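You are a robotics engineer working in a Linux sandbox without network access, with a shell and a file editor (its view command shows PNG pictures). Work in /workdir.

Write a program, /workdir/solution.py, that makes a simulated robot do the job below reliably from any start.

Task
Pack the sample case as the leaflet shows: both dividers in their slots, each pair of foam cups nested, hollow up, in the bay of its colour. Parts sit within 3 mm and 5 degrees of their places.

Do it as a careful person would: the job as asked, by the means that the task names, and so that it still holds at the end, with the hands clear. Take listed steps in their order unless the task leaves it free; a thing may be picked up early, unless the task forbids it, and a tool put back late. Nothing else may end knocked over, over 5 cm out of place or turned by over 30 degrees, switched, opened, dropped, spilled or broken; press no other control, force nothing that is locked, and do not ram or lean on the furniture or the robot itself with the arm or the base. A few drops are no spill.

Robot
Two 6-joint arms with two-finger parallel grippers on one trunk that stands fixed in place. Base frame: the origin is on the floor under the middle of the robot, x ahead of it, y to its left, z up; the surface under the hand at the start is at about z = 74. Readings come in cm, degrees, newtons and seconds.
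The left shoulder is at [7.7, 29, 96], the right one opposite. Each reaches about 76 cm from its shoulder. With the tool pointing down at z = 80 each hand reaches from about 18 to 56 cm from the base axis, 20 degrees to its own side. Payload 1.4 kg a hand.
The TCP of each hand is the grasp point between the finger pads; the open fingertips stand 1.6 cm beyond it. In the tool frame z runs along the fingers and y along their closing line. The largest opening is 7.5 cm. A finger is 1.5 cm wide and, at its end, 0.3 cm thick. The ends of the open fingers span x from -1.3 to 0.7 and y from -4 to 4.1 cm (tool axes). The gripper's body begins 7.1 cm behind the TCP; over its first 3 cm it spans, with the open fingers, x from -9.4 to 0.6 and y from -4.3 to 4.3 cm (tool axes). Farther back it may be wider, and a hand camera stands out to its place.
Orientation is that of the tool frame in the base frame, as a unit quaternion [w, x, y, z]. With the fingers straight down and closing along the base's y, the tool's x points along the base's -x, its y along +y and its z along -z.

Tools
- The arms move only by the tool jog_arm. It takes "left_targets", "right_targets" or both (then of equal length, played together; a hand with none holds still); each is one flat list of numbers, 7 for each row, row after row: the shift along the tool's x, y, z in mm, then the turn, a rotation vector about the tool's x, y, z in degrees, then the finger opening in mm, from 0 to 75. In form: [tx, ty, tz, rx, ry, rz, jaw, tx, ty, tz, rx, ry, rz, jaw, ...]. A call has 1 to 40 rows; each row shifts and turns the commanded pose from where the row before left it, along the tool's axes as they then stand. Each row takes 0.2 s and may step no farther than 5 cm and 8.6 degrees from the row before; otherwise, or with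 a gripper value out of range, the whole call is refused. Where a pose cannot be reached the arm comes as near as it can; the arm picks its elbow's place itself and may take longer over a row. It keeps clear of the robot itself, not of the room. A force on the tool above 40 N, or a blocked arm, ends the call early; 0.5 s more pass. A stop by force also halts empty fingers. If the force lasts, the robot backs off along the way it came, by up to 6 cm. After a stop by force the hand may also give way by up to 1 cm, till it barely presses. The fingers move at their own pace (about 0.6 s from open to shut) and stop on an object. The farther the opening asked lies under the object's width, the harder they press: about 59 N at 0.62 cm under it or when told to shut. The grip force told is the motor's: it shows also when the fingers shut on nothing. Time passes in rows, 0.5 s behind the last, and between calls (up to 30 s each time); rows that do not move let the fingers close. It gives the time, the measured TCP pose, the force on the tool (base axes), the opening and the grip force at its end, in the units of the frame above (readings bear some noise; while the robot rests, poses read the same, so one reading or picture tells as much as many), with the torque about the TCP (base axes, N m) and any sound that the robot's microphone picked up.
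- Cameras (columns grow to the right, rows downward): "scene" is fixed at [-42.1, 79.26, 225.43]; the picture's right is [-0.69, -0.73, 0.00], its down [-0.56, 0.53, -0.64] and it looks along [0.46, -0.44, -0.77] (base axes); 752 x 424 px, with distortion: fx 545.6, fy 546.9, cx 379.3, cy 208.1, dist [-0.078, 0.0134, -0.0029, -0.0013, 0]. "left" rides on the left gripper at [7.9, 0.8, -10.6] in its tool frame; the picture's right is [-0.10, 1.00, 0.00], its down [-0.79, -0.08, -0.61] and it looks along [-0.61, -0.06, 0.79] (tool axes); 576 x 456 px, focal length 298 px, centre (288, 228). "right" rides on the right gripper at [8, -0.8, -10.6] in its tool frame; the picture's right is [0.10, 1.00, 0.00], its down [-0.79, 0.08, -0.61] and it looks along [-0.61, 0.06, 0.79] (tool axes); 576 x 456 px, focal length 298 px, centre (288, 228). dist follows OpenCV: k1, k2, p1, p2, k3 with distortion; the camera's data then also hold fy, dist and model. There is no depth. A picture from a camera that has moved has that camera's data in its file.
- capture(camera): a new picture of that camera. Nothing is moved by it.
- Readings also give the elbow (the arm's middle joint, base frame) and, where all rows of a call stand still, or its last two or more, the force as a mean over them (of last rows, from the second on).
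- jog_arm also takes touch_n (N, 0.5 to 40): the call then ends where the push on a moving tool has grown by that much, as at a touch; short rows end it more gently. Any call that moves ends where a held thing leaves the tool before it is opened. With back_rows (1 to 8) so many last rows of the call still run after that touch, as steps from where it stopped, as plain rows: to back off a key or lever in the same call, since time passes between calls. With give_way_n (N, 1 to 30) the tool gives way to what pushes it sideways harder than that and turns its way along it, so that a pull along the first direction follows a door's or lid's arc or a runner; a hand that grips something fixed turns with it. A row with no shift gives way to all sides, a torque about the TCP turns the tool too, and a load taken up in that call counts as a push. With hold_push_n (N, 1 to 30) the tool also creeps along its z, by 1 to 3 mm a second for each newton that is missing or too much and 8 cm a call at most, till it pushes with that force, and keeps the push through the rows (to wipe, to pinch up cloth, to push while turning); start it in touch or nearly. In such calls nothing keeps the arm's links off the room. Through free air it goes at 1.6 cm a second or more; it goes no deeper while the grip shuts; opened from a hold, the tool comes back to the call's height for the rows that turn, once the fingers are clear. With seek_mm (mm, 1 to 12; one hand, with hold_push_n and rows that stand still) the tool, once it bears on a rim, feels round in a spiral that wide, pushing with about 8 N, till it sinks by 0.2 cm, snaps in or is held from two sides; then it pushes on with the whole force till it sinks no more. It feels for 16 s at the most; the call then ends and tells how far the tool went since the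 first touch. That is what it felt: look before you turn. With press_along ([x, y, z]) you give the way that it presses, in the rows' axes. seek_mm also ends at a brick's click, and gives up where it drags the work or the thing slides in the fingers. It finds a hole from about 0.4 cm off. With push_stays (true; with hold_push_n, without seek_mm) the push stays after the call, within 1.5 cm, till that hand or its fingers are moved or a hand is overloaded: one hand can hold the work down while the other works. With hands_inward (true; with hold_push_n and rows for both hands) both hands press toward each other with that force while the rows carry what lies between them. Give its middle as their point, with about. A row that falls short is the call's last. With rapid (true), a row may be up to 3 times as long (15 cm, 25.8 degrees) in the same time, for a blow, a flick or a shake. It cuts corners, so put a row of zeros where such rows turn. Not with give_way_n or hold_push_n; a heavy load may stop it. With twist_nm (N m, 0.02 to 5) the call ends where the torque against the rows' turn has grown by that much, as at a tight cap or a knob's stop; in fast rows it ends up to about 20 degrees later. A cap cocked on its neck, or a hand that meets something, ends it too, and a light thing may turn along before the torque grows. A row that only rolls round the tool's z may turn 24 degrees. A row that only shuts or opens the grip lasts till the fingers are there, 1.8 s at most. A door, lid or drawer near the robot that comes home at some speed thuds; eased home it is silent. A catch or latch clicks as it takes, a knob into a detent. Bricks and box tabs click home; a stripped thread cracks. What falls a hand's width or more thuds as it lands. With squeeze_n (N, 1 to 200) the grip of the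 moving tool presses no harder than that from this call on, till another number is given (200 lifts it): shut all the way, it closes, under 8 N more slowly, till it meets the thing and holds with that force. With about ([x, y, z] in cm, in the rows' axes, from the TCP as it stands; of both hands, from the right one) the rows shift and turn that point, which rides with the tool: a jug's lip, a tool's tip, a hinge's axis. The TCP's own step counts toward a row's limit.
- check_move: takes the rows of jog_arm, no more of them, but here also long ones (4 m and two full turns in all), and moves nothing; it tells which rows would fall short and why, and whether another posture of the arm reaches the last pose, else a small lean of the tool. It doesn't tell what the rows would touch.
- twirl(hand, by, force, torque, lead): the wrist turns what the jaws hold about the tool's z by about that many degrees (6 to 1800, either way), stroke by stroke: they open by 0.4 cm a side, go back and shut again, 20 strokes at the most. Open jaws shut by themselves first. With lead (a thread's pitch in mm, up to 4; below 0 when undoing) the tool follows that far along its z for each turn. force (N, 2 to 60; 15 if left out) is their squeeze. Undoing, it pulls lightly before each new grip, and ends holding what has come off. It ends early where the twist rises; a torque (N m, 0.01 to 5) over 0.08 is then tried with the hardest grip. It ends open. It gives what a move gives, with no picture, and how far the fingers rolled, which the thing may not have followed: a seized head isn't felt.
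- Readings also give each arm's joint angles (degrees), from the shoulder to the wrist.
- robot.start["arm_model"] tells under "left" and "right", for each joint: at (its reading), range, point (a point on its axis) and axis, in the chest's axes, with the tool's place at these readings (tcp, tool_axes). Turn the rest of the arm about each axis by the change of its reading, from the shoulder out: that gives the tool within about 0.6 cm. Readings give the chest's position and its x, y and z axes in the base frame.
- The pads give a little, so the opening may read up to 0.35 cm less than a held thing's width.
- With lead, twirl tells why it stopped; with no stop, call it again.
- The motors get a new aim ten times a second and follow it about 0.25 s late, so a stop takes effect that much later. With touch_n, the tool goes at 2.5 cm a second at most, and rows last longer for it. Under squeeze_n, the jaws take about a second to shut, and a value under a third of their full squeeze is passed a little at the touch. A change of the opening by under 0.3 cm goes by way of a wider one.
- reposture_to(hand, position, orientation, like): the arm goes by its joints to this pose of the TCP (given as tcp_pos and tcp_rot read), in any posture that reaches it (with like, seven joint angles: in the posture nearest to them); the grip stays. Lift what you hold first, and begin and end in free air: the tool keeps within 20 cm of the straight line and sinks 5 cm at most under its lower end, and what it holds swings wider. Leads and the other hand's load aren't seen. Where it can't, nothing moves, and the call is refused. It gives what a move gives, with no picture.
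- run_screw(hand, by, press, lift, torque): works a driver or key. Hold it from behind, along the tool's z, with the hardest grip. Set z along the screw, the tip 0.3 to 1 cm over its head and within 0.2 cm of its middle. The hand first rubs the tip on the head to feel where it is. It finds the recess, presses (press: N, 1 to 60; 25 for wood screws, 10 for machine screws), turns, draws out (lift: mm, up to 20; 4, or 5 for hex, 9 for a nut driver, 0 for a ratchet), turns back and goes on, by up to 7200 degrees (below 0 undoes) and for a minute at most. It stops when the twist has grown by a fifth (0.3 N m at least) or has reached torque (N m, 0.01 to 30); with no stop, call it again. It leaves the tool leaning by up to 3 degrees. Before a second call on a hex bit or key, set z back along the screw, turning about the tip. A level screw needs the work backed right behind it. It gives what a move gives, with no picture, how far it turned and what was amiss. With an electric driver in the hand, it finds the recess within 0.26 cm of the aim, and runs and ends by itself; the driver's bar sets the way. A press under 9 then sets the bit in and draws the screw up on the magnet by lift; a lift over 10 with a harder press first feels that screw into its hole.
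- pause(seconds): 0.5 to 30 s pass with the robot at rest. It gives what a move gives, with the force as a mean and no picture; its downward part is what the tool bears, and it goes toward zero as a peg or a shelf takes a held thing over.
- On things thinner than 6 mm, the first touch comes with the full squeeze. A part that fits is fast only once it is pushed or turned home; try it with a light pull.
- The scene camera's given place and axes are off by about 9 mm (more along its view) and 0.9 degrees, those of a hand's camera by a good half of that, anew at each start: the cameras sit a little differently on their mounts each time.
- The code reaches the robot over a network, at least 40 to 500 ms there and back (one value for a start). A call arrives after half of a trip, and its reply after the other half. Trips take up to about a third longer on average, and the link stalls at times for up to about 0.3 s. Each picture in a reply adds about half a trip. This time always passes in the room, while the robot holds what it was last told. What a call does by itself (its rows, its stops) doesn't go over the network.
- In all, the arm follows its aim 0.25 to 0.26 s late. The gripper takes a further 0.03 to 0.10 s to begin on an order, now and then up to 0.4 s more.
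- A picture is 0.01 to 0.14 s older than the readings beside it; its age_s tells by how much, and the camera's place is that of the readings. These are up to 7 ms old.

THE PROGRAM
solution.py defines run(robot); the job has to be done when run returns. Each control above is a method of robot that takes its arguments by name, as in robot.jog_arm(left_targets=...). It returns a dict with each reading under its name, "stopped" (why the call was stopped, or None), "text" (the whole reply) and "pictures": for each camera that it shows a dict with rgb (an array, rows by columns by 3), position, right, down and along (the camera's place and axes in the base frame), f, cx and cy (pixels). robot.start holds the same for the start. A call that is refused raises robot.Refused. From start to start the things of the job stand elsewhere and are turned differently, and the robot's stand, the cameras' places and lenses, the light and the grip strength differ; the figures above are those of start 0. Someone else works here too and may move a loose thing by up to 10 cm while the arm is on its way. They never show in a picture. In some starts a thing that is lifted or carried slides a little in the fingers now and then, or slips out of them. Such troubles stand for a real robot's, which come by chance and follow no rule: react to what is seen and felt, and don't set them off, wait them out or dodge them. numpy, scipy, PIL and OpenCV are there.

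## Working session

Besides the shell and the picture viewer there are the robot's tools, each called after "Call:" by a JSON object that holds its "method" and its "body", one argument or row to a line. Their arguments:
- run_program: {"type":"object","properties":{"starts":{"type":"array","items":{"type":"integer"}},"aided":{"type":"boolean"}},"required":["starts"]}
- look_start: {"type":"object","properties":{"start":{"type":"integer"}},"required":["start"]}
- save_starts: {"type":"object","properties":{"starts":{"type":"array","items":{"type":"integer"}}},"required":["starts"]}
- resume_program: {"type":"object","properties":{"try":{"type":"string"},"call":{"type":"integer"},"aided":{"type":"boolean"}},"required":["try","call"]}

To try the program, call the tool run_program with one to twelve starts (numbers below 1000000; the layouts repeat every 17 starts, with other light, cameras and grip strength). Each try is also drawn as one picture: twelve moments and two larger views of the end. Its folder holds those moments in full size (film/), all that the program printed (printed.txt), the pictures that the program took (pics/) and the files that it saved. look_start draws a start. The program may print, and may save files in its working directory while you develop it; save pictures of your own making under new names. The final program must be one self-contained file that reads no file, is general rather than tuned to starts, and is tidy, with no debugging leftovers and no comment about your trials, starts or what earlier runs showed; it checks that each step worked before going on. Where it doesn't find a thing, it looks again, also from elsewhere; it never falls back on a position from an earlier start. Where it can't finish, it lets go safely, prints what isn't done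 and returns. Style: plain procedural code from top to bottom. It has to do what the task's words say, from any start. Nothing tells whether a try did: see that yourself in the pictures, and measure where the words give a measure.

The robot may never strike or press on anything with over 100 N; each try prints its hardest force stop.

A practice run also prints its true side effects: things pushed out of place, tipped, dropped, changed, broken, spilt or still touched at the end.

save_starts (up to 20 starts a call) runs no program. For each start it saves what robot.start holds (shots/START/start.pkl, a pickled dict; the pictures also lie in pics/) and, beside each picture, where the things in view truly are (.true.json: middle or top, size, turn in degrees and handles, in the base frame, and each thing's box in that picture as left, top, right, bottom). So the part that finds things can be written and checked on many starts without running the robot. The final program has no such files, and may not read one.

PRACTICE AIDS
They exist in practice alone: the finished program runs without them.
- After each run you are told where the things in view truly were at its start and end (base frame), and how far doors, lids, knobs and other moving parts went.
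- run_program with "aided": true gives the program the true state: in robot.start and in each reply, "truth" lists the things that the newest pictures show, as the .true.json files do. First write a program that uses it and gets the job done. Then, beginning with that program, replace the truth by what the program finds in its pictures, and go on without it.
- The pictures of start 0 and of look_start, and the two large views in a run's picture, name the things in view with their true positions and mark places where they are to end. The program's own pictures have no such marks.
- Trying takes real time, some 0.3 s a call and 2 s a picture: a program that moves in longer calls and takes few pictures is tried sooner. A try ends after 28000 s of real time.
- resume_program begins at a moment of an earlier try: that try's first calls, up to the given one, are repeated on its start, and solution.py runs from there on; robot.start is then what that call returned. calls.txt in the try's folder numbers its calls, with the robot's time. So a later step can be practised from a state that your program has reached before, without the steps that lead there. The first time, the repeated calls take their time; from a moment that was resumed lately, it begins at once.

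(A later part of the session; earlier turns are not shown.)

```bash
cd /workdir/dev; cat pa_handle.py
```

```text
# ---------------------------------------------------------------- handling

SQUEEZE = 15
# Widths that the shut jaws read: less than the first when empty, and between the others on one well taken wall.
EMPTY, THINNEST, THICKEST = 0.065, 0.105, 0.58


def sight_resting(world, arm, thing):
    """Look at a thing that the hand is about to take, and make sure that it is about where it was thought to be."""
    view, before = look(world, arm), place_of(thing)
    plays = {'cup': [([0.6, 0.6, 0.3], [3, 3, 4])], 'divider': [([0.3, 0.4, 0.1], [lean, 0.3, 1]) for lean in (0.3, 4)]}
    for play in plays[thing['kind']]:
        weight = hinged(before, before, *play)
        fit = max((fit_thing(world, [view], before, weight, thing, reaches) for reaches in (NARROW, BROAD)), key=merit)
        if fit['good']:
            break
    log('   resting', thing['name'], offset(fit['pose'], before), fit['count'], fit['share'], fit['good'])
    if not fit['good']:
        mistrust(world, thing)
        raise Trouble(f'the {called(thing)} is not where it was')
    put(thing, fit['pose'], thing['carrier'])
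    distance, angle = apart(fit['pose'], before)
    if distance > 1.0 or angle > 9:
        raise Trouble(f'the {called(thing)} has shifted')


def feel_held(arm, least=EMPTY):
    """Tell by the jaws' width whether the hand still holds its thing, and note its loss."""
    if arm['thing'] is not None and arm['width'] < least:
        lose(arm['thing'])
        arm['thing'] = None
        set_jaw(arm, 10 * LOOSE)
    return arm['thing'] is not None


def sight_held(world, arm, views):
    """Measure how the thing sits in the fingers. Its own hand's camera sees a divider only edge on."""
    thing, pads = arm['thing'], true_tool(arm) @ shift(0, 0, 1.1)
    edge_on = thing['kind'] == 'divider' and len(views) == 1
    if edge_on:
        play, slips = ([0.3, 0.15, 0.02], [0.2, 0.2, 1.5]), np.zeros((1, 6))
    elif thing['kind'] == 'divider':
        play = ([0.5, 0.15, 0.3], [2, 5, 2.5])
        slips = stack(*grid([0, 0.7, -0.7], [0], [0, 0.5], [0], [0, 5, -5, 11, -11, 18, -18, 27, -27], [0]))
    else:
        play = ([0.5, 0.2, 0.3], [4, 5, 4])
        slips = stack(*grid([0], [0], [0], [0, 12, -12], [0, 11, -11, 24, -24, 40, -40], [0, 12, -12]))
    fits, reaches = [], BROAD if thing['kind'] == 'cup' else NARROW
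    for slip in slips[np.argsort(length(slips * [12, 12, 12, 1, 1, 1]))]:
        T = pads @ nudged(np.eye(4), slip) @ inverse(pads) @ place_of(thing)
        fits.append(fit_thing(world, views, T, hinged(T, pads, *play), thing, reaches))
        if max(fit['good'] * fit['share'] for fit in fits) > 0.82 - 0.01 * len(fits):
            break
    fit = max(fits, key=merit)
    log('   held', thing['name'], hinged(fit['pose'], pads, 1, 1) @ offset(fit['pose'], place_of(thing)), fit['count'], fit['share'], fit['good'], len(fits), 'width', arm['width'])
    if not feel_held(arm, EMPTY if fit['good'] else THINNEST):
        raise Trouble(f'the {called(thing)} is not in the fingers')
    if fit['good']:
        put(thing, fit['pose'], arm)
    elif not edge_on:
        raise Trouble(f'the {called(thing)} cannot be made out in the fingers')


def grasp(world, move):
    """Shut the fingers on the thing with the planned grip. Gives the tool's pose there."""
    arm, thing, grip = move['arm'], move['thing'], move['grip']
    log('move', called(thing), arm['hand'], move['cost'], move['width'])
    thing['failed'].append(grip)
    take_over(world, arm)
    if not travel(world, arm, backed(place_of(thing) @ grip), jaw=10 * move['width']):
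        raise Trouble(f'there is no free way to the {called(thing)}')
    for back in (2, 0):
        sight_resting(world, arm, thing)
        tool = place_of(thing) @ grip @ shift(z=-back)
        firmly(slide(arm, tool, 0.8))
        settle(arm, tool, 0.12 if back else 0.05, 3)
    if apart(true_tool(arm), tool)[0] > 0.25:
        raise Trouble(f'the fingers do not get to the {called(thing)}')
    start = place_of(thing)
    set_jaw(arm, 0, squeeze_n=SQUEEZE)
    log('   at grip', offset(true_tool(arm), tool), arm['width'])
    if apart(eased(thing, start, tool), tool)[0] > 0.1:
        tool = eased(thing, start, tool)
        firmly(slide(arm, tool, 0.6))
        settle(arm, tool, 0.1, 3, 2)
        log('   eased', offset(true_tool(arm), tool), arm['width'])
    if not THINNEST < arm['width'] < THICKEST + move['loose'] - LOOSE:
        set_jaw(arm, 10 * move['width'])
        mistrust(world, thing)
        raise Trouble(f'the fingers did not shut on the {called(thing)} as they should')
    thing.update(carrier=arm, pose=inverse(move['hold']), packed=None, origin=start)
    arm.update(thing=thing, loose=move['loose'])
    return tool


def lift_clear(world, arm, tool):
    """Raise the held thing from the tool's pose into free air."""
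    for lift in way_up(world, arm['thing'], tool @ arm['thing']['pose']):
        firmly(slide(arm, lift @ tool, 1.0))
        settle(arm, lift @ tool, 0.35, 5, 2)
    jog(arm, rest=2)


def pick_up(world, move):
    """Take the thing and lift it clear."""
    arm, thing = move['arm'], move['thing']
    for cup in nested_with(world, thing, place_of(thing)):
        cup['packed'] = None
    lift_clear(world, arm, grasp(world, move))
    sight_held(world, arm, [look(world, arm)])


def tool_for(arm, goal, lift=np.eye(4)):
    """The tool pose that holds the thing ready to be let go at the goal, shifted by lift."""
    return lift @ release_tools(arm['thing'], goal, inverse(arm['thing']['pose']))


def post_watcher(world, arm, goal):
    """Bring the other hand's camera to where it sees the face of the divider that the arm is about to insert."""
    other, T = partner(world, arm), place_of(goal)
    distance, slant, yaw, twist = grid([26, 30, 34, 38], [40, 48, 56, 64], np.arange(-180, 180, 10), [0, 20, -20])
    poses = viewpoints(other, T[:3, 3] + 3 * UP, distance, slant, yaw, twist)
    askew = np.abs(wrap(yaw - heading(T) - 90, 90))
    eyes = (poses @ other['seat'])[:, :3, 3]
    targets = apply(T, [[-11, 0, 4], [0, 0, 4], [11, 0, 4]])
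    sights = targets + np.linspace(0.15, 1, 8)[:, None, None] * (eyes[:, None, None] - targets)
    balls, radii = arm_balls(arm, true_tool(arm))
    hidden = ((length(sights[..., None, :] - balls) - radii).min((1, 3)) < 1).sum(1)
    penalty = (askew / 35) ** 2 + distance / 12 + np.abs(slant - 56) / 25 + 2 * hidden
    clear = joint_room(other, reading_for(other, poses)) > 5
    clear[clear] = partner_gap(world, other, poses[clear], tool_for(arm, goal)) > 1.5
    if not travel(world, other, best_first(world, other, poses[clear], penalty[clear]), jaw=0):
        raise Trouble('the other hand finds no place to watch from')


def sight_work(world, arm, goal, watched=False):
    """Measure the case and the held thing anew, if `watched` with the other hand's camera as well."""
    views = [look(world, arm)]
    if goal['carrier'] is not None:
        case = sight_case(world, views[0])
        if case is None:
            raise Trouble('the case is not where it was')
        world['case']['pose'] = case
    if watched:
        view = look(world, partner(world, arm))
        seen = sight_case(world, view)
        if seen is None:
            raise Trouble('the other hand does not see the case')
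        views.append(dict(view, pose=world['case']['pose'] @ inverse(seen) @ view['pose']))
    sight_held(world, arm, views)


def steer(world, arm, goal, height, within, tries):
    """Bring the held thing to a height over its goal, and correct it by the pictures. Tells how far off it stays."""
    thing = arm['thing']
    divider = thing['kind'] == 'divider'
    for _ in range(tries):
        if not np.isfinite(held_rating(world, arm, goal, -0.2)):
            raise Trouble(f'the {called(thing)} has turned too far in the fingers')
        tool = tool_for(arm, goal, shift(z=height))
        firmly(slide(arm, tool, 0.8))
        settle(arm, tool, 0.5 * within, 11 if divider else 5, 8 if tries > 1 else 1)
        sight_work(world, arm, goal, divider)
        wanted = tool_for(arm, goal, shift(z=height)) @ thing['pose']
        skin = SKIN[thing['kind']]
        miss = length((apply(place_of(thing), skin) - apply(wanted, skin)) * [1, 1, 0.6]).max()
        log('   at', height, 'miss', miss, offset(place_of(thing), wanted), 'tool', offset(true_tool(arm), tool))
        if miss < within:
            break
    return miss


def let_go(arm):
    """Open the fingers a little, if they hold something, and draw them out along themselves."""
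    thing = arm['thing']
    if thing is not None:
        put(thing, place_of(thing))
        set_jaw(arm, 10 * arm['loose'])
        spy(arm)
        arm['thing'] = None
    tool = true_tool(arm)
    if tool[2, 3] + TIP * tool[2, 2] < CLUTTER_TOP + 0.6:
        slide(arm, tool @ shift(z=-1.6), 0.5)
        slide(arm, backed(tool))
        jog(arm, rest=1)


def release(world, arm, goal):
    """Let the held thing go at the goal, and see how a cup sits there."""
    thing = arm['thing']
    let_go(arm)
    thing.update(pose=goal['pose'], carrier=goal['carrier'])
    if goal['carrier'] is not None and thing['kind'] == 'cup':
        view = look(world, arm)
        case = sight_case(world, view)
        if case is not None:
            world['case']['pose'] = case
            if inspect(world, view, thing) and not thing['packed']:
                thing['packed'] = None


def lower_cup(world, arm, goal):
    for height, within, tries in ((0.7, 0.2, 2), (0, 0.1, 5)):
        within = within if goal['carrier'] else 0.3
        if steer(world, arm, goal, height, within, tries) > 3 * within:
            raise Trouble(f"the {called(arm['thing'])} does not get down to its place")
    log('   release', offset(true_tool(arm), tool_for(arm, goal)), 'lift', (tool_for(arm, goal) @ arm['thing']['pose'])[2, 3] - place_of(goal)[2, 3], 'gap', clearance(world, arm, true_tool(arm), arm['loose'], [t for t in world['things'] if t['name'] == arm['thing']['name']]), 'az', unit((true_tool(arm) - place_of(goal))[:2, 3]))


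def set_down(world, arm, goal):
    """Carry the held thing to the goal, lower it under the cameras' watch and let it go."""
    thing = arm['thing']
    high = way_up(world, thing, place_of(goal))[-1]
    take_over(world, arm)
    if not travel(world, arm, tool_for(arm, goal, high)):
        raise Trouble(f'there is no free way for the {called(thing)}')
    sight_work(world, arm, goal)
    if thing['kind'] == 'divider':
        post_watcher(world, arm, goal)
        sight_work(world, arm, goal, True)
        for height, within, tries in ((4.85, 0.1, 6), (3.8, 0.25, 1), (1.8, 0.3, 1), (0, 0.2, 2)):
            if steer(world, arm, goal, height, within, tries) > 2 * within:
                raise Trouble(f'the {called(thing)} does not go into its slots')
    else:
        steer(world, arm, goal, high[2, 3] - 1, 0.4, 2)
        lower_cup(world, arm, goal)
    release(world, arm, goal)
    if goal['carrier'] is not None:
        thing['failed'].pop()


def reseat(world, move, goal):
    """Shift a cup, or a nested pair, to the goal without taking it out of its bay."""
    arm = move['arm']
    tool = grasp(world, move)
    try:
        firmly(slide(arm, shift(z=0.5) @ tool, 0.5))
        sight_work(world, arm, goal)
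        lower_cup(world, arm, goal)
        release(world, arm, goal)
    finally:
        let_go(arm)
```

```bash
cd /workdir/dev; cat p5_plan.py p8_grip.py
```

```text
# ---------------------------------------------------------------- keeping clear

# Balls (x, y, z, radius) around the gripper's body, the wrist and the camera, in the tool frame.
HAND_BALLS = np.array([[x, y, -7.9, 1.25] for x in np.linspace(-8.7, -0.1, 6) for y in (-3.5, 3.5)]
                      + [[x, y, -9, 2.0] for x in (-8.4, -4.6, -0.9) for y in (-3.3, 0, 3.3)]
                      + [[-4.4, 0, -11.5, 4], [-4.4, 0, -14, 4], [-4.4, 0, -16.6, 4.5],
                         [2, 0, -11.5, 2], [5, 0, -11.5, 2], [8.3, 0, -11.2, 3]])
PLATFORM = (shift(4.3, 0, 7.9), np.array([12, 44, 3.2]))
# The space kept free for the leaflet behind the case and for the room's walls beside the table, from the case.
SURROUNDINGS = [(shift(13.5, 0, -0.8) @ turn(y=24) @ shift(10, 0, 14), np.array([10, 35, 17.5])),
                (shift(0, 88, 0), np.array([90, 20, 90])), (shift(0, -88, 0), np.array([90, 20, 90]))]
CLUTTER_TOP = 5.5


def partner(world, arm):
    return next(each for each in world['arms'] if each is not arm)


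def arm_balls(arm, T):
    """Centres and radii of balls that cover the hand's body and the arm's links at the true tool pose T."""
    _, places, axes = skeleton(arm, posture(arm, inverse(mounting(arm)) @ T))
    shares = np.array([[0, 0.5, 0.5], [0, 1, 0], [0.25, 0.75, 0], [0.5, 0.5, 0], [0.75, 0.25, 0], [1, 0, 0]])
    links = np.concatenate([shares @ places, places[..., 2:, :] + 4.2 * axes[..., 1:, :]], axis=-2)
    links = links @ mounting(arm)[:3, :3].T + mounting(arm)[:3, 3]
    return (np.concatenate([apply(T, HAND_BALLS[:, :3]), links], axis=-2),
            np.r_[HAND_BALLS[:, 3], 5, 5, 5, 5, 5, 6.5, 4.5])


def finger_points(width):
    heights = np.r_[np.arange(TIP, -1.6, -0.15), -2, -2.7, -3.5, -4.1, -4.7, -6]
    return np.vstack([finger_section(z, width, side) for z in heights for side in (-1, 1)])


def distance_to(points, boxes=(), cups=(), floor=0.0):
    """Signed distance from each point to the nearest solid; cups count as filled."""
    distance = points[..., 2] - floor
    for T, half in boxes:
        out = np.abs(apply(inverse(T), points)) - half
        distance = np.minimum(distance, length(np.maximum(out, 0)) + np.minimum(out.max(-1), 0))
    for T in cups:
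        local = apply(inverse(T), points)
        distance = np.minimum(distance, np.maximum(length(local - CUP_BALL * UP) - CUP_BALL, local[..., 2] - CUP_TOP))
    return distance


def clearance(world, arm, T, width, touched=(), floor=0.0, load=None):
    """Least gap between the arm at each pose T and all that stands around. The fingers may meet the things `touched`;
    `load` are points in the tool frame that go along."""
    balls, radii = arm_balls(arm, T)
    fine = apply(T, finger_points(width) if load is None else np.vstack([finger_points(width), load]))
    fixed = [(world['platform'] @ PLATFORM[0], PLATFORM[1])] + [(world['home'] @ S, half) for S, half in SURROUNDINGS]
    boxes, cups = solids(world, [arm['thing'], *touched])
    gap = distance_to(fine, boxes + fixed, cups, floor).min(-1)
    boxes, cups = solids(world, [arm['thing']])
    gap = np.minimum(gap, (distance_to(balls, boxes + fixed, cups, floor) - radii).min(-1))
    # The robot itself shuns its platform by the readings, not by the true pose.
    read = reading_for(arm, T)
    gap = np.minimum(gap, distance_to(apply(read, finger_points(width)[::5]), [PLATFORM], floor=-50).min(-1) + 0.3)
    as_read = distance_to(apply(read, HAND_BALLS[:, :3]), [PLATFORM], floor=-50) - HAND_BALLS[:, 3]
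    return np.minimum(gap, as_read.min(-1))


def all_balls(arm, T):
    """Like arm_balls, with small balls on the fingers and on what they hold."""
    balls, radii = arm_balls(arm, T)
    points = finger_points(arm['width'])[::13]
    if arm['thing'] is not None:
        points = np.vstack([points, apply(arm['thing']['pose'], SKIN[arm['thing']['kind']][::2])])
    return np.concatenate([balls, apply(T, points)], axis=-2), np.r_[radii, np.ones(len(points))]


def partner_gap(world, arm, T, other_at=None):
    other = partner(world, arm)
    near, radii = all_balls(arm, T)
    far, far_radii = all_balls(other, true_tool(other) if other_at is None else other_at)
    return (length(near[..., None, :] - far) - radii[:, None] - far_radii).min((-1, -2)) - 2.5


def airborne_gap(world, arm, T):
    """Clearance of the arm with its load when it has to stay above everything on the table."""
    thing = arm['thing']
    load = None if thing is None else apply(thing['pose'], SKIN[thing['kind']])
    gap = clearance(world, arm, T, max(arm['width'], 1), floor=CLUTTER_TOP, load=load)
    return np.minimum(gap, partner_gap(world, arm, T)) - world['doubt']


def effort(arm, reads):
    return length((posture(arm, reads) - posture(arm, arm['read'])) * [1, 1, 1, 0.6, 0.6, 0.4])


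def level_ways(arm, goal):
    """Rows of joint angles that carry the held thing straight to the goal without tipping it, turning either way."""
    hold = arm['thing']['pose']
    start, end = true_tool(arm, np.array([arm['read'], goal])) @ hold
    step = offset(end, start)
    ways = []
    for extra in (0, -360):
        steps = np.linspace(0, 1, 25)[:, None] * (step + np.r_[0, 0, 0, extra * unit(step[3:])])
        reads = reading_for(arm, nudged(start, steps) @ inverse(hold))
        if joint_room(arm, reads).min() > 1 and np.abs(np.diff(posture(arm, reads), axis=0)).max() < 30:
            ways.append(posture(arm, reads))
    return ways


def routes(world, arm, goal):
    """One row of poses after another that takes the arm through free air to the pose `goal` as read."""
    ends = posture(arm, np.array([arm['read'], goal]))
    needed = min(0.6, airborne_gap(world, arm, true_tool(arm, np.array([arm['read'], goal]))).min() - 0.1)
    random = np.random.default_rng(0)
    ways = ([] if arm['thing'] is None else level_ways(arm, goal)) + [ends]
    for size in np.linspace(0.15, 1, 120):
        bend = size * (random.normal(size=6) * [10, 12, 15, 15, 15, 10] - [0, 20, 0, 0, 0, 0])
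        inner = np.linspace(*ends, 7)[[1, 5]] + bend
        ways.append(np.vstack([ends[0], np.clip(inner, arm['limits'][:, 0] + 3, arm['limits'][:, 1] - 3), ends[1]]))
    for way in ways:
        path = sweep(arm, way)
        if airborne_gap(world, arm, true_tool(arm, path)).min() >= needed:
            yield path


def travel(world, arm, choices, jaw=None):
    """Go through free air to the first of the true tool poses that there is a way to. Tells whether there was one."""
    goals = reading_for(arm, np.reshape(choices, (-1, 4, 4)))
    for goal in goals[joint_room(arm, goals) > 0.5][:5]:
        for path in itertools.islice(routes(world, arm, goal), 3):
            if robot_agrees(arm, path):
                firmly(jog(arm, path, jaw, rest=1))
                return True
    return False


def best_first(world, arm, poses, penalty=0.0, room=5.0):
    """Those of the poses in free air that the arm can take, the cheapest first."""
    reads = reading_for(arm, poses)
    cost = penalty + effort(arm, reads) / 100
    order = np.argsort(np.where(joint_room(arm, reads) > room, cost, np.inf))[:(joint_room(arm, reads) > room).sum()]
    for k in range(0, len(order), 60):
        some = poses[order[k:k + 60]]
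        free = airborne_gap(world, arm, some) > 0.7
        if free.any():
            return some[free]
    return poses[:0]


def viewpoints(arm, target, distance, slant, yaw, twist=0.0):
    """Tool poses that show the target in the free upper part of the picture, slanting from above toward yaw."""
    ray = arm['seat'][:3, :3] @ unit([0, -0.4, 1])
    aimed = tool_at(*target, yaw, slant - np.degrees(np.arctan2(-ray[0], ray[2])))
    back = np.multiply.outer(distance, ray) + arm['seat'][:3, 3]
    return aimed @ turn(*np.multiply.outer(ray, twist)) @ pose(np.eye(3), -back)


def park(world, arm):
    """Fold the arm out to its own side, clear of the other one's work."""
    if arm.get('parked') is not arm['read']:
        x, y, z, pitch = grid([20, 24], [34, 38, 42, 46], [20, 23], [5, 15])
        poses = tool_at(x, arm['side'] * y, z, arm['side'] * 2 * (y - 34), pitch)
        if not travel(world, arm, best_first(world, arm, poses, -y)):
            raise Trouble(f"the {arm['hand']} arm cannot get out of the way")
        arm['parked'] = arm['read']


def take_over(world, arm):
    park(world, partner(world, arm))


# ---------------------------------------------------------------- choosing grips

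LEAN = 33.0
# How far the fingers open to take a thing and the least gap to other things that goes with it, from roomy to tight.
OPENINGS = {'cup': ((2.0, 0.25), (0.85, -0.03), (0.85, -0.2)),
            'divider': ((1.5, 0.25), (1.1, 0.2), (1.1, 0.0), (0.9, -0.2), (0.9, -0.4))}
LOOSE, SHUT, SECOND_WALL = 0.85, 0.5, 0.3
HEADROOM = {'cup': 0.9, 'divider': 7.0}


def cup_grips(depth, thicker):
    """Tool poses in a cup's frame that pinch its rim to the given depth, the poses once the cup has swung round to lie
    flat between the pads, and their costs."""
    azimuth, flip, twist = grid(np.arange(0, 360, 3), [0, 180], [0, 10, 20])
    wall = turn(z=azimuth) @ shift(0, 4.97, 3.62) @ turn(x=180 - LEAN) @ shift(y=-thicker / 2) @ turn(z=flip)
    grips = wall @ shift(z=depth - twist / 105) @ turn(y=-twist) @ shift(-0.08, 0, -TIP)
    way = np.cos(np.radians(flip))
    swing = turn(2.6 * way, twist / 20 - 1, way * (0.26 * twist - 5.2))
    return grips, grips @ shift(z=1.1) @ swing @ shift(z=-1.1), twist / (100 * depth ** 2)


def divider_grips():
    """Tool poses in a standing divider's frame, the poses once it hangs free between the pads, and their costs."""
    along, flip, pitch, lean, way = grid([-6, -4.5, -3, -1.5, 1.5, 3, 4.5, 6], [0, 180], [-20, -10, 0, 10, 20],
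                                         [0, 8, 14, 17, 20, 23, 26], [-1, 1])
    top = shift(along, 0, PLATE[2] - np.interp(lean, [0, 20], [1.0, 0.45]))
    hand = turn(z=flip) @ turn(y=180 - pitch) @ shift(0.3, 0, -0.8)
    holds = top @ hand
    end_unseen = inverse(holds)[:, 0, 3] > 0
    cost = np.abs(np.abs(along) - 3) / 12 + np.abs(pitch) / 40 + lean * (1 / 4 + np.abs(along) / 40) + end_unseen
    return top @ turn(x=way * lean) @ hand, holds, cost


def eased(thing, T, tools):
    """Where the tools go once they have shut on the thing at T. One that leans against a divider rights itself, and
    tips the divider toward it as far as the clips allow, so that nothing jams."""
    if thing['kind'] == 'cup':
        return tools
    local = inverse(T) @ tools @ shift(z=0.8)
    lean = np.degrees(np.arctan(local[..., 2, 1] / local[..., 1, 1]))
    tipped = np.clip(lean, -8, 8)
    return T @ nudged(local, stack(0, -tipped / 16, 0, -np.clip(lean - tipped, -10, 10), 0, 0)) @ shift(z=-0.8)


def backed(T, height=CLUTTER_TOP + 1.2):
    """The tool drawn back along its fingers until their tips stand at the given height."""
    tip = T[..., 2, 3] + TIP * T[..., 2, 2]
    return T @ shift(z=-np.maximum(height - tip, 2) / np.maximum(-T[..., 2, 2], 0.4))


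def way_up(world, thing, T):
    """Three shifts that take a thing from T up into free air, out from the platform's edge if it stands near that."""
    skin = apply(T, SKIN[thing['kind']])
    first, margin = (0.4, 1.2) if thing['kind'] == 'cup' else (2.8, 3.5)
    away = max(0, apply(world['platform'] @ PLATFORM[0], PLATFORM[1])[0] + margin - skin[:, 0].min())
    rise = max(CLUTTER_TOP + HEADROOM[thing['kind']] - skin[:, 2].min(), first + 0.4)
    return shift([0, away, away], 0, [first, first + 0.2, rise])


def release_tools(thing, goal, holds):
    """Tool poses for letting go at the goal. A cup for the floor is tipped a little, which keeps the fingers off the
    bay's walls. One that goes into another stays high enough for the outer finger to clear the lower one's rim."""
    if thing['kind'] == 'divider':
        return shift(z=0.05) @ place_of(goal) @ holds
    tips = apply(holds, finger_section(TIP, 0, 1)[[0, 2]])
    if goal['layer']:
        depth = (stack(CUP_RADIUS - length(tips[..., :2]), CUP_TOP - tips[..., 2]) @ [0.545, 0.839]).max(-1)
        return shift(z=np.clip((depth + 0.2) / 0.839 - NESTED, 0.28, 0.7)) @ place_of(goal) @ holds
    outward = unit(tips.mean(-2) * [1, 1, 0])
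    tipping = shift(z=1) @ turn(2 * outward[..., 1], -2 * outward[..., 0]) @ shift(z=-1)
    return shift(z=0.18) @ place_of(goal) @ tipping @ holds


def nested_with(world, thing, T):
    """The other cups that stand under or over the thing at T: their walls have about the same centre."""
    centre = apply(T, CUP_BALL * UP)
    cups = [t for t in world['things'] if t['kind'] == thing['kind'] == 'cup' and t is not thing]
    return [t for t in cups if t['pose'] is not None and length(apply(place_of(t), CUP_BALL * UP) - centre) < 3.5]


def rating(world, arm, thing, T, tools, width, enough):
    """Cost of taking or leaving the thing at T with each of the tool poses: infinite without reach or room there, on
    the way that the open fingers take, and on the way with the thing."""
    touched = [thing] + nested_with(world, thing, T)
    empty = np.stack([tools, tools @ shift(z=-1), backed(tools)], axis=1)
    laden = np.concatenate([[np.eye(4)], way_up(world, thing, T)]) @ eased(thing, T, tools)[:, None]
    reads = reading_for(arm, np.concatenate([empty, laden], axis=1))
    room = joint_room(arm, reads).min(1)
    gap = np.full(len(tools), -1.0)
    some = room > (3 if enough > -0.1 else 1.5)
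    if some.any():
        gap[some] = clearance(world, arm, tools[some], width, touched)
        some &= gap > enough
    if some.any():
        gap[some] = np.minimum(clearance(world, arm, empty[some], width, touched).min(1),
                               clearance(world, arm, laden[some], SHUT, touched).min(1))
    cost = np.maximum(0, 1 - room / 18) ** 2 * 3 + np.maximum(0, 1 - gap / (0.4 + 3 * max(enough, 0))) * 2
    stretch = np.maximum(0, 55 - posture(arm, reads[:, 0])[:, 2]) / 22
    return np.where(gap > enough, cost + stretch ** 2, np.inf)


def goal_rating(world, arm, thing, goal, holds, width, enough):
    return rating(world, arm, thing, place_of(goal), release_tools(thing, goal, holds), width, enough)


def held_rating(world, arm, goal, enough):
    return goal_rating(world, arm, arm['thing'], goal, inverse(arm['thing']['pose'])[None], arm['loose'], enough)[0]


def best_move(world, thing, goals, opening, pair=False):
    """The cheapest way to take a thing, or a nested pair by both its walls, to one of the goals; or None.
    Grips that have failed before cost extra, and so do those close to the rim of a cup that is to stay."""
    start, (width, enough), thicker = place_of(thing), opening, SECOND_WALL * pair
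    staying = [] if pair else nested_with(world, thing, start)
    depth = 1.0 if pair else 0.42 if staying else 0.56 if any(goal['layer'] for goal in goals) else 0.72
    grips, holds, base = cup_grips(depth, thicker) if thing['kind'] == 'cup' else divider_grips()
    for failed in thing['failed']:
        distance, angle = apart(grips, failed)
        base = base + 2 * ((distance < 2) & (angle < 30))
    for cup in staying:
        above = apply(inverse(place_of(cup)) @ start @ grips, finger_section(TIP, 0, 1))[..., 2].min(-1) - CUP_TOP
        base = base + 6 * np.clip(0.4 - above, 0, 1)
    best = dict(cost=np.inf, thing=thing, width=width + thicker, loose=LOOSE + thicker)
    for arm in world['arms']:
        taking = base + rating(world, arm, thing, start, start @ grips, best['width'], enough)
        some = np.flatnonzero(np.isfinite(taking))
        for goal in goals if len(some) else ():
            cost = taking[some] + goal_rating(world, arm, thing, goal, holds[some], best['loose'], 0.0)
            if cost.min() < best['cost']:
                k = some[cost.argmin()]
                best.update(cost=cost.min(), arm=arm, grip=grips[k], hold=holds[k])
    return best if np.isfinite(best['cost']) else None


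def over_case(world, T):
    return np.abs(apply(inverse(world['case']['pose']), T[:3, 3])[:2]).max() < CASE_OUT


def twin(world, thing):
    """The other thing of the same colour, if there is one."""
    return next((t for t in world['things'] if t['name'] == thing['name'] and t is not thing), None)


def covered(world, thing):
    """Whether the second divider lies across this one, or another cup in it."""
    T = place_of(thing)
    if thing['kind'] == 'divider':
        return any(t['carrier'] is world['case'] for t in world['things'][1:2] if t is not thing)
    return any(not is_held(cup) and place_of(cup)[2, 3] > T[2, 3] for cup in nested_with(world, thing, T))


def places_of(world, thing, follow=0.7):
    """Where the thing belongs in the case; either end may point either way. A cup whose twin is packed belongs in
    that, and follows it by a share of its miss."""
    other = twin(world, thing)
    layer = int(other is not None and bool(other['packed']))
    if thing['kind'] == 'divider':
        place = shift(z=FLOOR + PLATE[2]) @ turn(z=DIVIDERS[thing['name']]['yaw'])
    else:
        middle = BAYS[thing['bay'], :2]
        if layer:
            middle = middle + follow * (apply(other['pose'], 2.5 * UP)[:2] - middle)
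        place = shift(*middle, FLOOR + NESTED * layer) @ turn(z=90)
    return [dict(pose=place @ turn(z=yaw), carrier=world['case'], layer=layer) for yaw in (0, 180)]


def nearest_place(world, thing):
    return min(places_of(world, thing, 0), key=lambda goal: apart(place_of(thing), place_of(goal))[1])


def onward_cost(world, thing, spot):
    """What it would cost to bring the thing to its place once it stands at the spot."""
    now = dict(thing)
    thing.update(pose=spot['pose'], carrier=None)
    move = best_move(world, thing, places_of(world, thing), OPENINGS[thing['kind']][0])
    thing.update(now)
    return 10 if move is None else min(move['cost'], 10)


def free_spots(world, thing):
    """Goals on the board where a cup can wait, the roomiest ones close to where it is."""
    spots = apply(world['home'], stack(*grid(np.arange(-14, 7, 2), np.arange(-38, 39, 2)), 0))
    boxes, cups = solids(world, [thing])
    overhang = (world['platform'] @ shift(z=-3) @ PLATFORM[0], PLATFORM[1])
    room = distance_to(spots + 3.5 * UP, boxes + [overhang], cups, -20)
    inside = np.abs(apply(inverse(world['case']['pose']), spots)[:, :2]).max(1) < CASE_OUT
    clips = np.abs(apply(inverse(world['home']), spots)[:, 1]) < 15
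    cost = length((spots - place_of(thing)[:3, 3])[:, :2]) / 10 - np.minimum(room, 9)
    cost[inside | clips | (room < 6) | (thing['kind'] != 'cup')] = np.inf
    goals = []
    for _ in range(3):
        if np.isfinite(cost).any():
            spot = spots[cost.argmin()]
            goals += [dict(pose=shift(*spot[:2]) @ turn(z=yaw), carrier=None, layer=0) for yaw in range(0, 360, 45)]
            cost[length(spots - spot) < 12] = np.inf
    return goals
```

```bash
cd /workdir/dev; cat p7_find.py p9_track.py
```

```text
# ---------------------------------------------------------------- finding cups and dividers

# For each divider: the colour mix that rises toward it, its tint, and its heading in the case.
DIVIDERS = {'blue': dict(key=np.array([-0.7, -0.3, 1.0]), tint=[-0.5, -0.9], yaw=90),
            'yellow': dict(key=np.array([0.5, 0.5, -1.0]), tint=[0.25, 0.9], yaw=0)}


def bowl_points(x, y):
    return stack(x, y, np.interp(np.hypot(x, y), *CUP_INSIDE.T))


def through_mouth(points, eye):
    """Which points inside a cup can be seen from the eye, both in the cup's frame."""
    rise = eye[..., 2:] - points[..., 2:]
    crossing = points + (eye - points) * (CUP_TOP - points[..., 2:]) / np.where(np.abs(rise) < 1e-6, 1e-6, rise)
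    return (length(crossing[..., :2]) < CUP_RADIUS - 0.2) & (eye[..., 2] > CUP_TOP)


def cup_tone(view, T, boxes=(), cups=()):
    """The usual tone of the inside of a cup at T, or None where too little of it shows."""
    points = bowl_points(*np.vstack([ring(r, 0, 24) for r in (2, 3, 4)])[:, :2].T)
    points = apply(T, points[through_mouth(points, apply(inverse(T), view['pose'][:3, 3]))])
    points = points[in_sight(view, points, boxes, cups)] if len(points) else points
    return np.median(tone(sample(view['image'], project(view, points))), axis=0) if len(points) > 8 else None


def cup_edges(T, view):
    """A cup's outline along its rim and along its wall, the borders of its stripe, and its soft near rim."""
    eye = apply(inverse(T), view['pose'][:3, 3])
    uv = project(view, apply(T, CUP_HULL))
    hull = CUP_HULL[cv2.convexHull(uv.astype(np.float32), returnPoints=False)[:, 0]]
    ahead = np.roll(hull, -1, 0) - hull
    long = length(ahead) > 0.9
    points = np.vstack([hull, hull[long] + ahead[long] / 2])
    outline = np.c_[points, unit(np.vstack([np.cross(UP, hull), ahead[long]])), 2.3 * UP - points]
    on_rim = points[:, 2] > CUP_TOP - 0.01
    stripe = []
    for side in (-1, 1):
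        line = bowl_points(np.arange(-4.65, 4.7, 0.3), side * STRIPE)
        rows = np.c_[line, unit(np.gradient(line, axis=0)), np.tile([0, side, 0], (len(line), 1))]
        stripe.append(rows[through_mouth(line, eye)])
    near = CUP_RIM[length(CUP_RIM[:, None, :3] - points[on_rim]).min(1, initial=9) > 0.3]
    return [moved_edges(T, edges) for edges in (outline[on_rim], outline[~on_rim], np.vstack(stripe), near)]


def fit_cup(world, views, T, weight, cup=None, reaches=NARROW):
    """Fit a cup. One that is nested shows no wall of its own, so that its near rim has to stand in."""
    boxes, known = solids(world, [cup])
    cups = [other for other in known if length(other[:3, 3] - T[:3, 3]) > 5]
    nested = cup is not None and any(length(other[:3, 3] - T[:3, 3]) < 2.5 for other in known)

    def outline(T, view, reach):
        rim, wall, stripe, near = [visible(view, edges, boxes, cups) for edges in cup_edges(T, view)]
        inside = cup_tone(view, T, boxes, cups)
        parts = [(rim, None, inside), (stripe, None, inside)]
        if reach < (5 if nested else 3):
            parts.append((near, None, inside))
        if reach < 10 and not nested:
            parts.append((wall, None, None))
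        return parts
    fit = fit_edges(T, views, outline, reaches, weight)
    fit['tone'] = cup_tone(views[0], fit['pose'], boxes, cups)
    fit['stripe'] = stripe_contrast(views[0], fit['pose'])
    return fit


def stripe_contrast(view, T):
    """How well the picture shows a stripe where a cup at T would have it."""
    x = np.arange(-4.2, 4.3, 0.6)
    lines = [bowl_points(x, y) for y in (0, -1, 1)]
    eye = apply(inverse(T), view['pose'][None, :3, 3])
    uv = [project(view, apply(T, line)) for line in lines]
    seen = through_mouth(lines[0], eye) & (sample(view['free'], uv[0]) > 0.9)
    middle, left, right = [tone(sample(view['image'], each)) for each in uv]
    contrast = np.minimum(length(middle - left), length(middle - right)) - 0.7 * length(left - right)
    return (np.clip(contrast, 0, 0.3) * seen).sum(-1) / (seen.sum(-1) + 2)


def good_cup(fit, count=45, share=0.7):
    return fit['share'] > share and fit['count'] > count and fit['stripe'] > 0.025 and fit['tone'] is not None


def cup_near(world, view, T, cup=None):
    """The best fit of a cup whose rim appears about where that of a level cup at T would."""
    tilt, toward, yaw = grid([0, 14, 28], np.radians(np.arange(0, 360, 45)), np.arange(0, 180, 4))
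    rim = shift(z=CUP_TOP - 0.4)
    poses = T @ rim @ turn(tilt * np.cos(toward), tilt * np.sin(toward)) @ turn(z=yaw) @ inverse(rim)
    contrast = stripe_contrast(view, poses)
    fits = []
    while len(fits) < 5 and contrast.max() > 0.015 and not any(good_cup(f) and f['share'] > 0.85 for f in fits):
        k = np.argmax(contrast * ((tilt == 0) | bool(fits)))
        fits.append(fit_cup(world, [view], poses[k], loose([2, 2, 0.7], [12, 12, 10]), cup))
        contrast[(tilt == tilt[k]) & ((toward == toward[k]) | (tilt == 0))] = 0
    return max(fits, key=lambda fit: fit['share'] * good_cup(fit), default=None)


def fallen_cup(world, view, spot):
    """The best fit of a cup that has fallen onto something near the spot and leans far over, or None."""
    du, dv = gradients(view)
    field = ((du + 1j * dv) ** 2).sum(-1) / ((du ** 2 + dv ** 2).sum(-1) + 0.012 ** 2) * view['free']
    field = cv2.GaussianBlur(np.dstack([field.real, field.imag]), (0, 0), 1.8)
    x, y, z = grid(np.arange(-5.5, 5.6, 0.5), np.arange(-5.5, 5.6, 0.5), [4.5, 6, 7.5])
    guesses = []
    for tilt, toward in itertools.product((20, 33, 46, 59), np.radians(np.arange(0, 360, 20))):
        poses = shift(*spot) @ shift(x, y, z) @ turn(tilt * np.cos(toward), tilt * np.sin(toward)) @ shift(z=-CUP_TOP)
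        uv = project(view, apply(poses, CUP_RIM[::3, :3]))
        along = unit(np.roll(uv, 1, 1) - np.roll(uv, -1, 1)) @ [1, -1j]
        support = -(sample(field, uv) @ [1, 1j] * along ** 2).real.mean(1)
        turned = poses[support.argmax()] @ turn(z=np.arange(0, 180, 4))
        contrast = stripe_contrast(view, turned)
        guesses.append((support.max() * np.sqrt(min(contrast.max(), 0.12)), turned[contrast.argmax()]))
    guesses.sort(key=lambda guess: -guess[0])
    fits = [fit_cup(world, [view], T, loose(1, 8), None, (12,) + NARROW) for score, T in guesses[:6] if score > 0.05]
    log('   fallen', spot, [round(float(g[0]), 2) for g in guesses[:6]], [(int(f['count']), round(float(f['share']), 2), round(float(f['stripe']), 3), int(tilt_of(f['pose']))) for f in fits])
    return max(filter(good_cup, fits), key=lambda fit: fit['share'] * fit['count'], default=None)


def cups_in(world, view):
    """Fits of all the cups that stand in the picture."""
    found = []
    for score, T in search(view, [CUP_RIM], [0], 10):
        if score > 14 and all(length(T[:2, 3] - fit['pose'][:2, 3]) > 6 for fit in found):
            fit = cup_near(world, view, T)
            if fit and good_cup(fit) and -1.5 < fit['pose'][2, 3] < 5:
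                found.append(fit)
    return found


def divider_edges(T, view):
    """The edges of a divider's outline and of its upper face, each marked toward the inside."""
    eye = apply(inverse(T), view['pose'][:3, 3])
    upper = np.argmax(np.abs(T[2, :3]))
    pixels = 2 * PLATE[[1, 2, 1]] * np.abs(eye) / (eye @ eye) * view['f']
    facing = (np.abs(eye) > PLATE) & ((pixels > 7) | [True, upper == 1, True])
    edges = []
    for axis, a, b in itertools.permutations(range(3)):
        for sa, sb in itertools.product((-1, 1), repeat=2):
            front, beside = facing[a] and sa * eye[a] > 0, facing[b] and sb * eye[b] > 0
            if front and (not beside or a == upper and pixels[a] > 4):
                start = PLATE * (sa * np.eye(3)[a] + sb * np.eye(3)[b] - np.eye(3)[axis])
                step = (0.5, 0.1, 0.25)[axis]
                edges.append(edge(start, start + 2 * PLATE * np.eye(3)[axis], -sb * np.eye(3)[b], step))
    return moved_edges(T, np.vstack(edges))


def top_edges(T, view):
    edges = divider_edges(T, view)
    return edges[apply(inverse(T), edges[:, :3])[:, 2] > PLATE[2] - 0.15]


def top_shows(world, view, T, divider):
    """Whether the picture has the divider's upper edge just where it would be at T."""
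    edges = visible(view, top_edges(T, view), *solids(world, [divider]))
    if len(edges) < 20:
        return False
    miss, _, found = match_edges(view, edges, 2, DIVIDERS[divider['name']]['key'])
    return np.mean(found & (np.abs(miss) < 1.25)) > 0.7


def fit_divider(world, views, T, weight, divider, reaches=(10, 7, 5, 3, 2, 2)):
    boxes, cups = solids(world, [divider])

    def outline(T, view, reach):
        key = DIVIDERS[divider['name']]['key'] if reach > 2 else None
        return [(visible(view, divider_edges(T, view), boxes, cups), key, None)]
    return fit_edges(T, views, outline, reaches, weight)


def good_divider(fit, count=50):
    return fit['share'] > 0.7 and fit['count'] > count


def divider_colour(view, divider):
    """How strongly each pixel has the divider's colour."""
    along = unit(DIVIDERS[divider['name']]['tint'])
    tint = tone(view['image'])[..., 1:] - view['discs'][3, 1:]
    return np.clip(tint @ along - 2 * np.abs(tint @ [along[1], -along[0]]) - 0.22, 0, 0.2).astype(np.float32)


def divider_in(world, view, divider):
    """The best fit of the divider, standing or lying with both its ends in the picture, or None."""
    colour = divider_colour(view, divider)
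    fits = []
    for middle in (shift(z=PLATE[2]), shift(z=PLATE[1]) @ turn(x=90)):
        top = np.abs(middle[:3, :3] @ PLATE) * [[1, 1, 2], [-1, 1, 2], [-1, -1, 2], [1, -1, 2], [1, 1, 2]]
        outline = np.vstack([edge(a, b, UP) for a, b in zip(top, top[1:])])
        for score, T in search(dict(view, image=np.dstack([300 * colour] * 3)), [outline], np.arange(0, 180, 3), 3):
            if score < 10 or apply(inverse(world['home']), T[:3, 3])[0] > CASE_OUT + 2:
                continue
            T = T @ middle
            fit = fit_divider(world, [view], T, hinged(T, T, [1.5, 0.7, 0.3], [0.3, 0.5, 3]), divider)
            face = apply(fit['pose'], stack(*grid(np.linspace(-10.7, 10.7, 12), [0], [0.5, 2])))
            seen = in_sight(view, face, *solids(world, [divider]))
            coloured = seen & (sample(colour, project(view, face)) > 0)
            if good_divider(fit) and coloured[:2].any() and coloured[-2:].any() and coloured.sum() > 0.6 * seen.sum():
                fits.append(fit)
    return max(fits, key=lambda fit: fit['count'] * fit['share'], default=None)


# ---------------------------------------------------------------- keeping track of things

AIMED_AT, ACCEPTED = 0.23, 0.3


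def make_things():
    """A thing's pose is None while it is missing. `packed` is None until it has been inspected where it now is."""
    things = [dict(kind='divider', name=name) for name in DIVIDERS]
    things += [dict(kind='cup', name=name, bay=bay) for bay, name in enumerate(BAY_NAMES) for _ in (0, 1)]
    return [dict(thing, pose=None, carrier=None, last=None, packed=None, failed=[], retries=0) for thing in things]


def called(thing):
    return f"{thing['name']} {thing['kind']}"


def lose(thing):
    thing.update(last=place_of(thing)[:3, 3], pose=None, carrier=None, packed=None)


def mistrust(world, thing):
    """Have a thing looked for again before it is next touched."""
    if thing['carrier'] is world['case']:
        thing['packed'] = None
    else:
        lose(thing)


def bay_of(view, fit):
    """The bay whose colour disc is most like the cup that was fitted."""
    return np.argmin(length((fit['tone'] + [0.12, 0, 0] - view['discs']) * [0.6, 1, 1]))


def has_colour(view, fit, thing):
    return thing['kind'] == 'divider' or bay_of(view, fit) == thing['bay']


def merit(fit):
    return fit['good'] * fit['share'] * fit['count']


def fit_thing(world, views, T, weight, thing, reaches=NARROW):
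    if thing['kind'] == 'cup':
        fit = fit_cup(world, views, T, weight, thing, reaches)
        return dict(fit, good=good_cup(fit, 35, 0.58 if is_held(thing) else 0.7))
    fit = fit_divider(world, views, T, weight, thing, reaches)
    return dict(fit, good=good_divider(fit, 12))


def sight_case(world, view):
    """The case's pose as this picture shows it, or None if it is not about where it was."""
    fits = []
    for x, y, wide in ((0, 0, ()), (0, 0, (20, 14, 10)), (0.4, 0, ()), (-0.4, 0, ()), (0, 0.4, ()), (0, -0.4, ())):
        T = levelled(world['case']['pose']) @ shift(x, y)
        fits.append(fit_case(world, view, T, wide + (7, 5, 3, 2, 2), loose([0.3, 0.3, 0.2], [0.4, 0.4, 0.7])))
        if fits[-1]['least'] > 0.72:
            break
    fit = max(fits, key=lambda fit: fit['count'] * (1.1 if fit is fits[0] else 1))
    log('   case', offset(fit['pose'], world['case']['pose']), fit['count'], fit['share'], fit['least'], len(fits))
    return fit['pose'] if fit['share'] > 0.6 and fit['least'] > 0.35 else None


def at_rest(world, view, fit, cup):
    """A cup's pose from its fit; one that is nearly level is taken to stand on its foot."""
    T = fit['pose']
    if tilt_of(T) < 7:
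        T = levelled(T @ shift(z=CUP_TOP), T[2, 3])
        T = fit_cup(world, [view], T, loose([0.5, 0.5, 0.3], [0.1, 0.1, 5]), cup, (4, 3, 2))['pose']
    return T


def notice(world, view):
    """Note the cups and the missing dividers that the picture shows."""
    fits = cups_in(world, view)
    if any(t['packed'] for t in world['things']) and any(t['pose'] is None for t in world['things'][2:]):
        for bay in apply(world['case']['pose'], BAYS):
            fit = fallen_cup(world, view, bay) if in_sight(view, ring(3, CASE_TOP, 6) + bay).any() else None
            if fit and tilt_of(fit['pose']) > 15:
                fits = [f for f in fits if length((f['pose'] - fit['pose'])[:3] @ [0, 0, CUP_TOP, 1]) > 3] + [fit]
    for fit in fits:
        pair = [t for t in world['things'] if t.get('bay') == bay_of(view, fit)]
        distances = [5 if t['pose'] is None else length(place_of(t)[:3, 3] - fit['pose'][:3, 3]) for t in pair]
        for distance, k in sorted(zip(distances, range(2))):
            cup = pair[k]
            if cup['carrier'] is None:
                put(cup, at_rest(world, view, fit, cup))
                log('   noticed', cup['name'], distance, cup['pose'][:3, 3], tilt_of(cup['pose']))
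            if cup['carrier'] is None or distance < 4:
                break
    for divider in world['things'][:2]:
        fit = divider_in(world, view, divider) if divider['pose'] is None else None
        if fit:
            put(divider, fit['pose'])
            log('   noticed', divider['name'], fit['pose'][:3, 3], heading(fit['pose']), tilt_of(fit['pose']))


def look_at(world, target, slants=(0, 10, 20, 30, 40), distances=(30, 34), toward=None):
    """A picture of the target, taken by a free hand and, if given, looking about toward that heading; or None."""
    distance, slant, yaw, twist = grid(distances, slants, np.arange(-180, 180, 15), [0, 20, -20])
    askew = wrap(yaw, 90) / 80 if toward is None else wrap(yaw - toward) / 40
    penalty = np.abs(slant - slants[0]) / 25 + np.abs(distance - distances[0]) / 20 + np.abs(askew)
    for arm in world['arms'] if target[1] > 0 else world['arms'][::-1]:
        poses = viewpoints(arm, target, distance, slant, yaw, twist)
        if arm['thing'] is None and (joint_room(arm, reading_for(arm, poses)) > 5).any():
            take_over(world, arm)
            if travel(world, arm, best_first(world, arm, poses, penalty), jaw=0):
                return look(world, arm)
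    return None


def measure_platform(world):
    """Find the dark front face of the robot's platform, under whose edge things may stand."""
    half, expected = PLATFORM[1], world['platform'] @ PLATFORM[0]
    edges = np.vstack([edge([half[0], -30, z], [half[0], 30, z], -np.sign(z) * UP, 0.4) for z in (half[2], -half[2])])

    def outline(T, view, reach):
        return [(visible(view, moved_edges(T, edges)), -GREY, None)]
    for ahead, y in ((5, 5), (5, -5), (10, 8), (10, -8)):
        view = look_at(world, apply(expected, [half[0] + ahead, y, 0]), (30, 40, 20), toward=180)
        if view is None:
            continue
        weight = loose([1, 0.01, 0.3], [0.5, 0.01, 1])
        fits = [fit_edges(shift(x) @ expected, [view], outline, (8, 5, 3, 2), weight) for x in np.arange(-2, 2.1, 0.5)]
        fit = max(fits, key=lambda fit: fit['count'] * fit['share'])
        log('platform', fit['pose'][0, 3] - PLATFORM[0][0, 3], fit['count'], fit['share'], view['pose'][:3, 3], world['case']['pose'][0, 3])
        if convincing(fit, 60):
            world['platform'] = shift(fit['pose'][0, 3] - expected[0, 3]) @ world['platform']
            return


def survey(world, wanted, enough=all):
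    """Look over the table until enough of the wanted things are found, first near where one was last."""
    spots = [(-16, 0), (-8, 24), (-11, 41), (8, 39), (-8, -24), (-11, -41), (8, -39), (8, 21), (8, -21), (0, 0)]
    spots = apply(world['home'], [(x, y, 2) for x, y in spots])
    for near in [thing['last'] for thing in wanted if thing['last'] is not None][:1]:
        spots = np.vstack([[near[0], near[1], 2], spots[np.argsort(length(spots - near))]])
    for slants, spot in itertools.product(((0, 10, 20, 30, 40), (40, 30, 20)), spots):
        if enough(thing['pose'] is not None for thing in wanted):
            break
        view = look_at(world, spot, slants, (34, 30))
        if view is not None:
            notice(world, view)


def find_case(world):
    """Look at the case from above, and search for it if it has been moved. Gives the picture."""
    for x, y in ((0, 0), (0, 12), (0, -12), (-10, 0)):
        view = look_at(world, world['case']['pose'][:3, 3] + [x, y, 2], (15, 25, 35), (34, 30, 38))
        if view is not None:
            case = sight_case(world, view)
            if case is None:
                fit = search_case(world, view, 0)
                case = fit['pose'] if convincing(fit) else None
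            if case is not None:
                world['case']['pose'] = case
                return view
    raise Trouble('the case is not to be seen')


def measure(world, view, thing):
    """The pose of a thing that the picture shows near where it was thought to be, or None."""
    before = place_of(thing)
    if thing['kind'] == 'divider' and top_shows(world, view, place_of(nearest_place(world, thing)), thing):
        return place_of(nearest_place(world, thing))
    fits = [fit_thing(world, [view], before, loose(0.4, 3), thing)]
    if thing['kind'] == 'cup':
        fits[0]['good'] = good_cup(fits[0], 35, 0.62)
        if fits[0]['good'] * fits[0]['share'] < 0.8:
            fits += [fit_thing(world, [view], fit['pose'], loose(0.4, 3), thing) for fit in cups_in(world, view)
                     if length(fit['pose'][:3, 3] - before[:3, 3]) < 5.5]
    log('   measured', called(thing), [(f['count'], round(f['share'], 2)) for f in fits])
    sound = [fit for fit in fits if fit['good'] and has_colour(view, fit, thing)]
    return max(sound, key=lambda fit: merit(fit) * (1.15 if fit is fits[0] else 1))['pose'] if sound else None


def sort_stack(world, cup):
    """A cup in the case shows by its height whether its twin stands under it, and by its wall's centre, where."""
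    other, (x, y, z) = twin(world, cup), apply(cup['pose'], CUP_BALL * UP)
    under = any(t is other for t in nested_with(world, cup, place_of(cup))) and not is_held(other)
    if z > FLOOR + CUP_BALL + NESTED / 2 and (under or other['pose'] is None):
        yaw = heading(inverse(world['case']['pose']) @ place_of(other if under else cup))
        other.update(carrier=world['case'], pose=shift(x, y, FLOOR) @ turn(z=yaw))
    elif under:
        lose(other)


def inspect(world, view, thing, limit=None):
    """Measure a thing in the case and note whether it sits within `limit` of its place; by default that is tight at
    first and wider with each retry. Tells whether the thing was seen."""
    limit = min(AIMED_AT + 0.015 * thing['retries'], ACCEPTED - 0.02) if limit is None else limit
    T = measure(world, view, thing)
    if T is None:
        log('INSPECT unseen', called(thing))
        return False
    put(thing, T, world['case'])
    if thing['kind'] == 'cup':
        sort_stack(world, thing)
    place = nearest_place(world, thing)
    goal = place_of(place)
    if thing['kind'] == 'divider':
        marks, extra = [[-9, 0, 2], [9, 0, 2]], 0.05
    elif place['layer']:
        marks, extra = np.outer([0, 1.8, CUP_BALL], UP), np.array([0.04, 0, 0])
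    else:
        marks, extra = np.outer([2.5], UP), 0
    misses = apply(T, marks) - apply(goal, marks)
    misses = np.maximum(length(misses[:, :2]) - extra, np.abs(misses[:, 2]) - 0.1)
    thing['packed'] = bool(misses.max() < limit and (thing['kind'] == 'divider' or apart(T, goal)[1] < 2.1 + 8 * limit))
    for divider in world['things'][:2] if thing['packed'] and thing['kind'] == 'divider' else ():
        if divider is thing or divider['carrier'] is world['case'] and covered(world, divider):
            divider.update(pose=nearest_place(world, divider)['pose'], packed=True)
    log('INSPECT', called(thing), place['layer'], thing['packed'], misses, offset(T, goal))
    return True


def inspect_closely(world, thing, limit=None):
    """Inspect a thing in the case from the side, from one viewpoint after another until it is seen."""
    middle = place_of(thing)[:3, 3]
    first = wrap(heading(place_of(thing)) + 70, 90) if thing['kind'] == 'divider' else -90 * np.sign(middle[1])
    for toward in first + np.array([0, 120, 240]):
        slants, distances = ((20, 30, 40), (21, 24, 28)) if thing['kind'] == 'cup' else ((35, 45, 25), (28, 32))
        view = look_at(world, middle + 2 * UP, slants, distances, toward)
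        case = None if view is None else sight_case(world, view)
        if case is not None:
            world['case']['pose'] = case
            if inspect(world, view, thing, limit):
                return
    lose(thing)


def review(world):
    """Find the case anew, check what is packed and not covered, and note what else has got into the picture."""
    view = find_case(world)
    exposed = [thing for thing in world['things'] if thing['packed'] and not covered(world, thing)]
    doubtful = [thing for thing in exposed if not (inspect(world, view, thing, ACCEPTED) and thing['packed'])]
    for thing in doubtful:
        inspect_closely(world, thing, ACCEPTED)
    if not all(thing['packed'] for thing in world['things']):
        notice(world, view)
```

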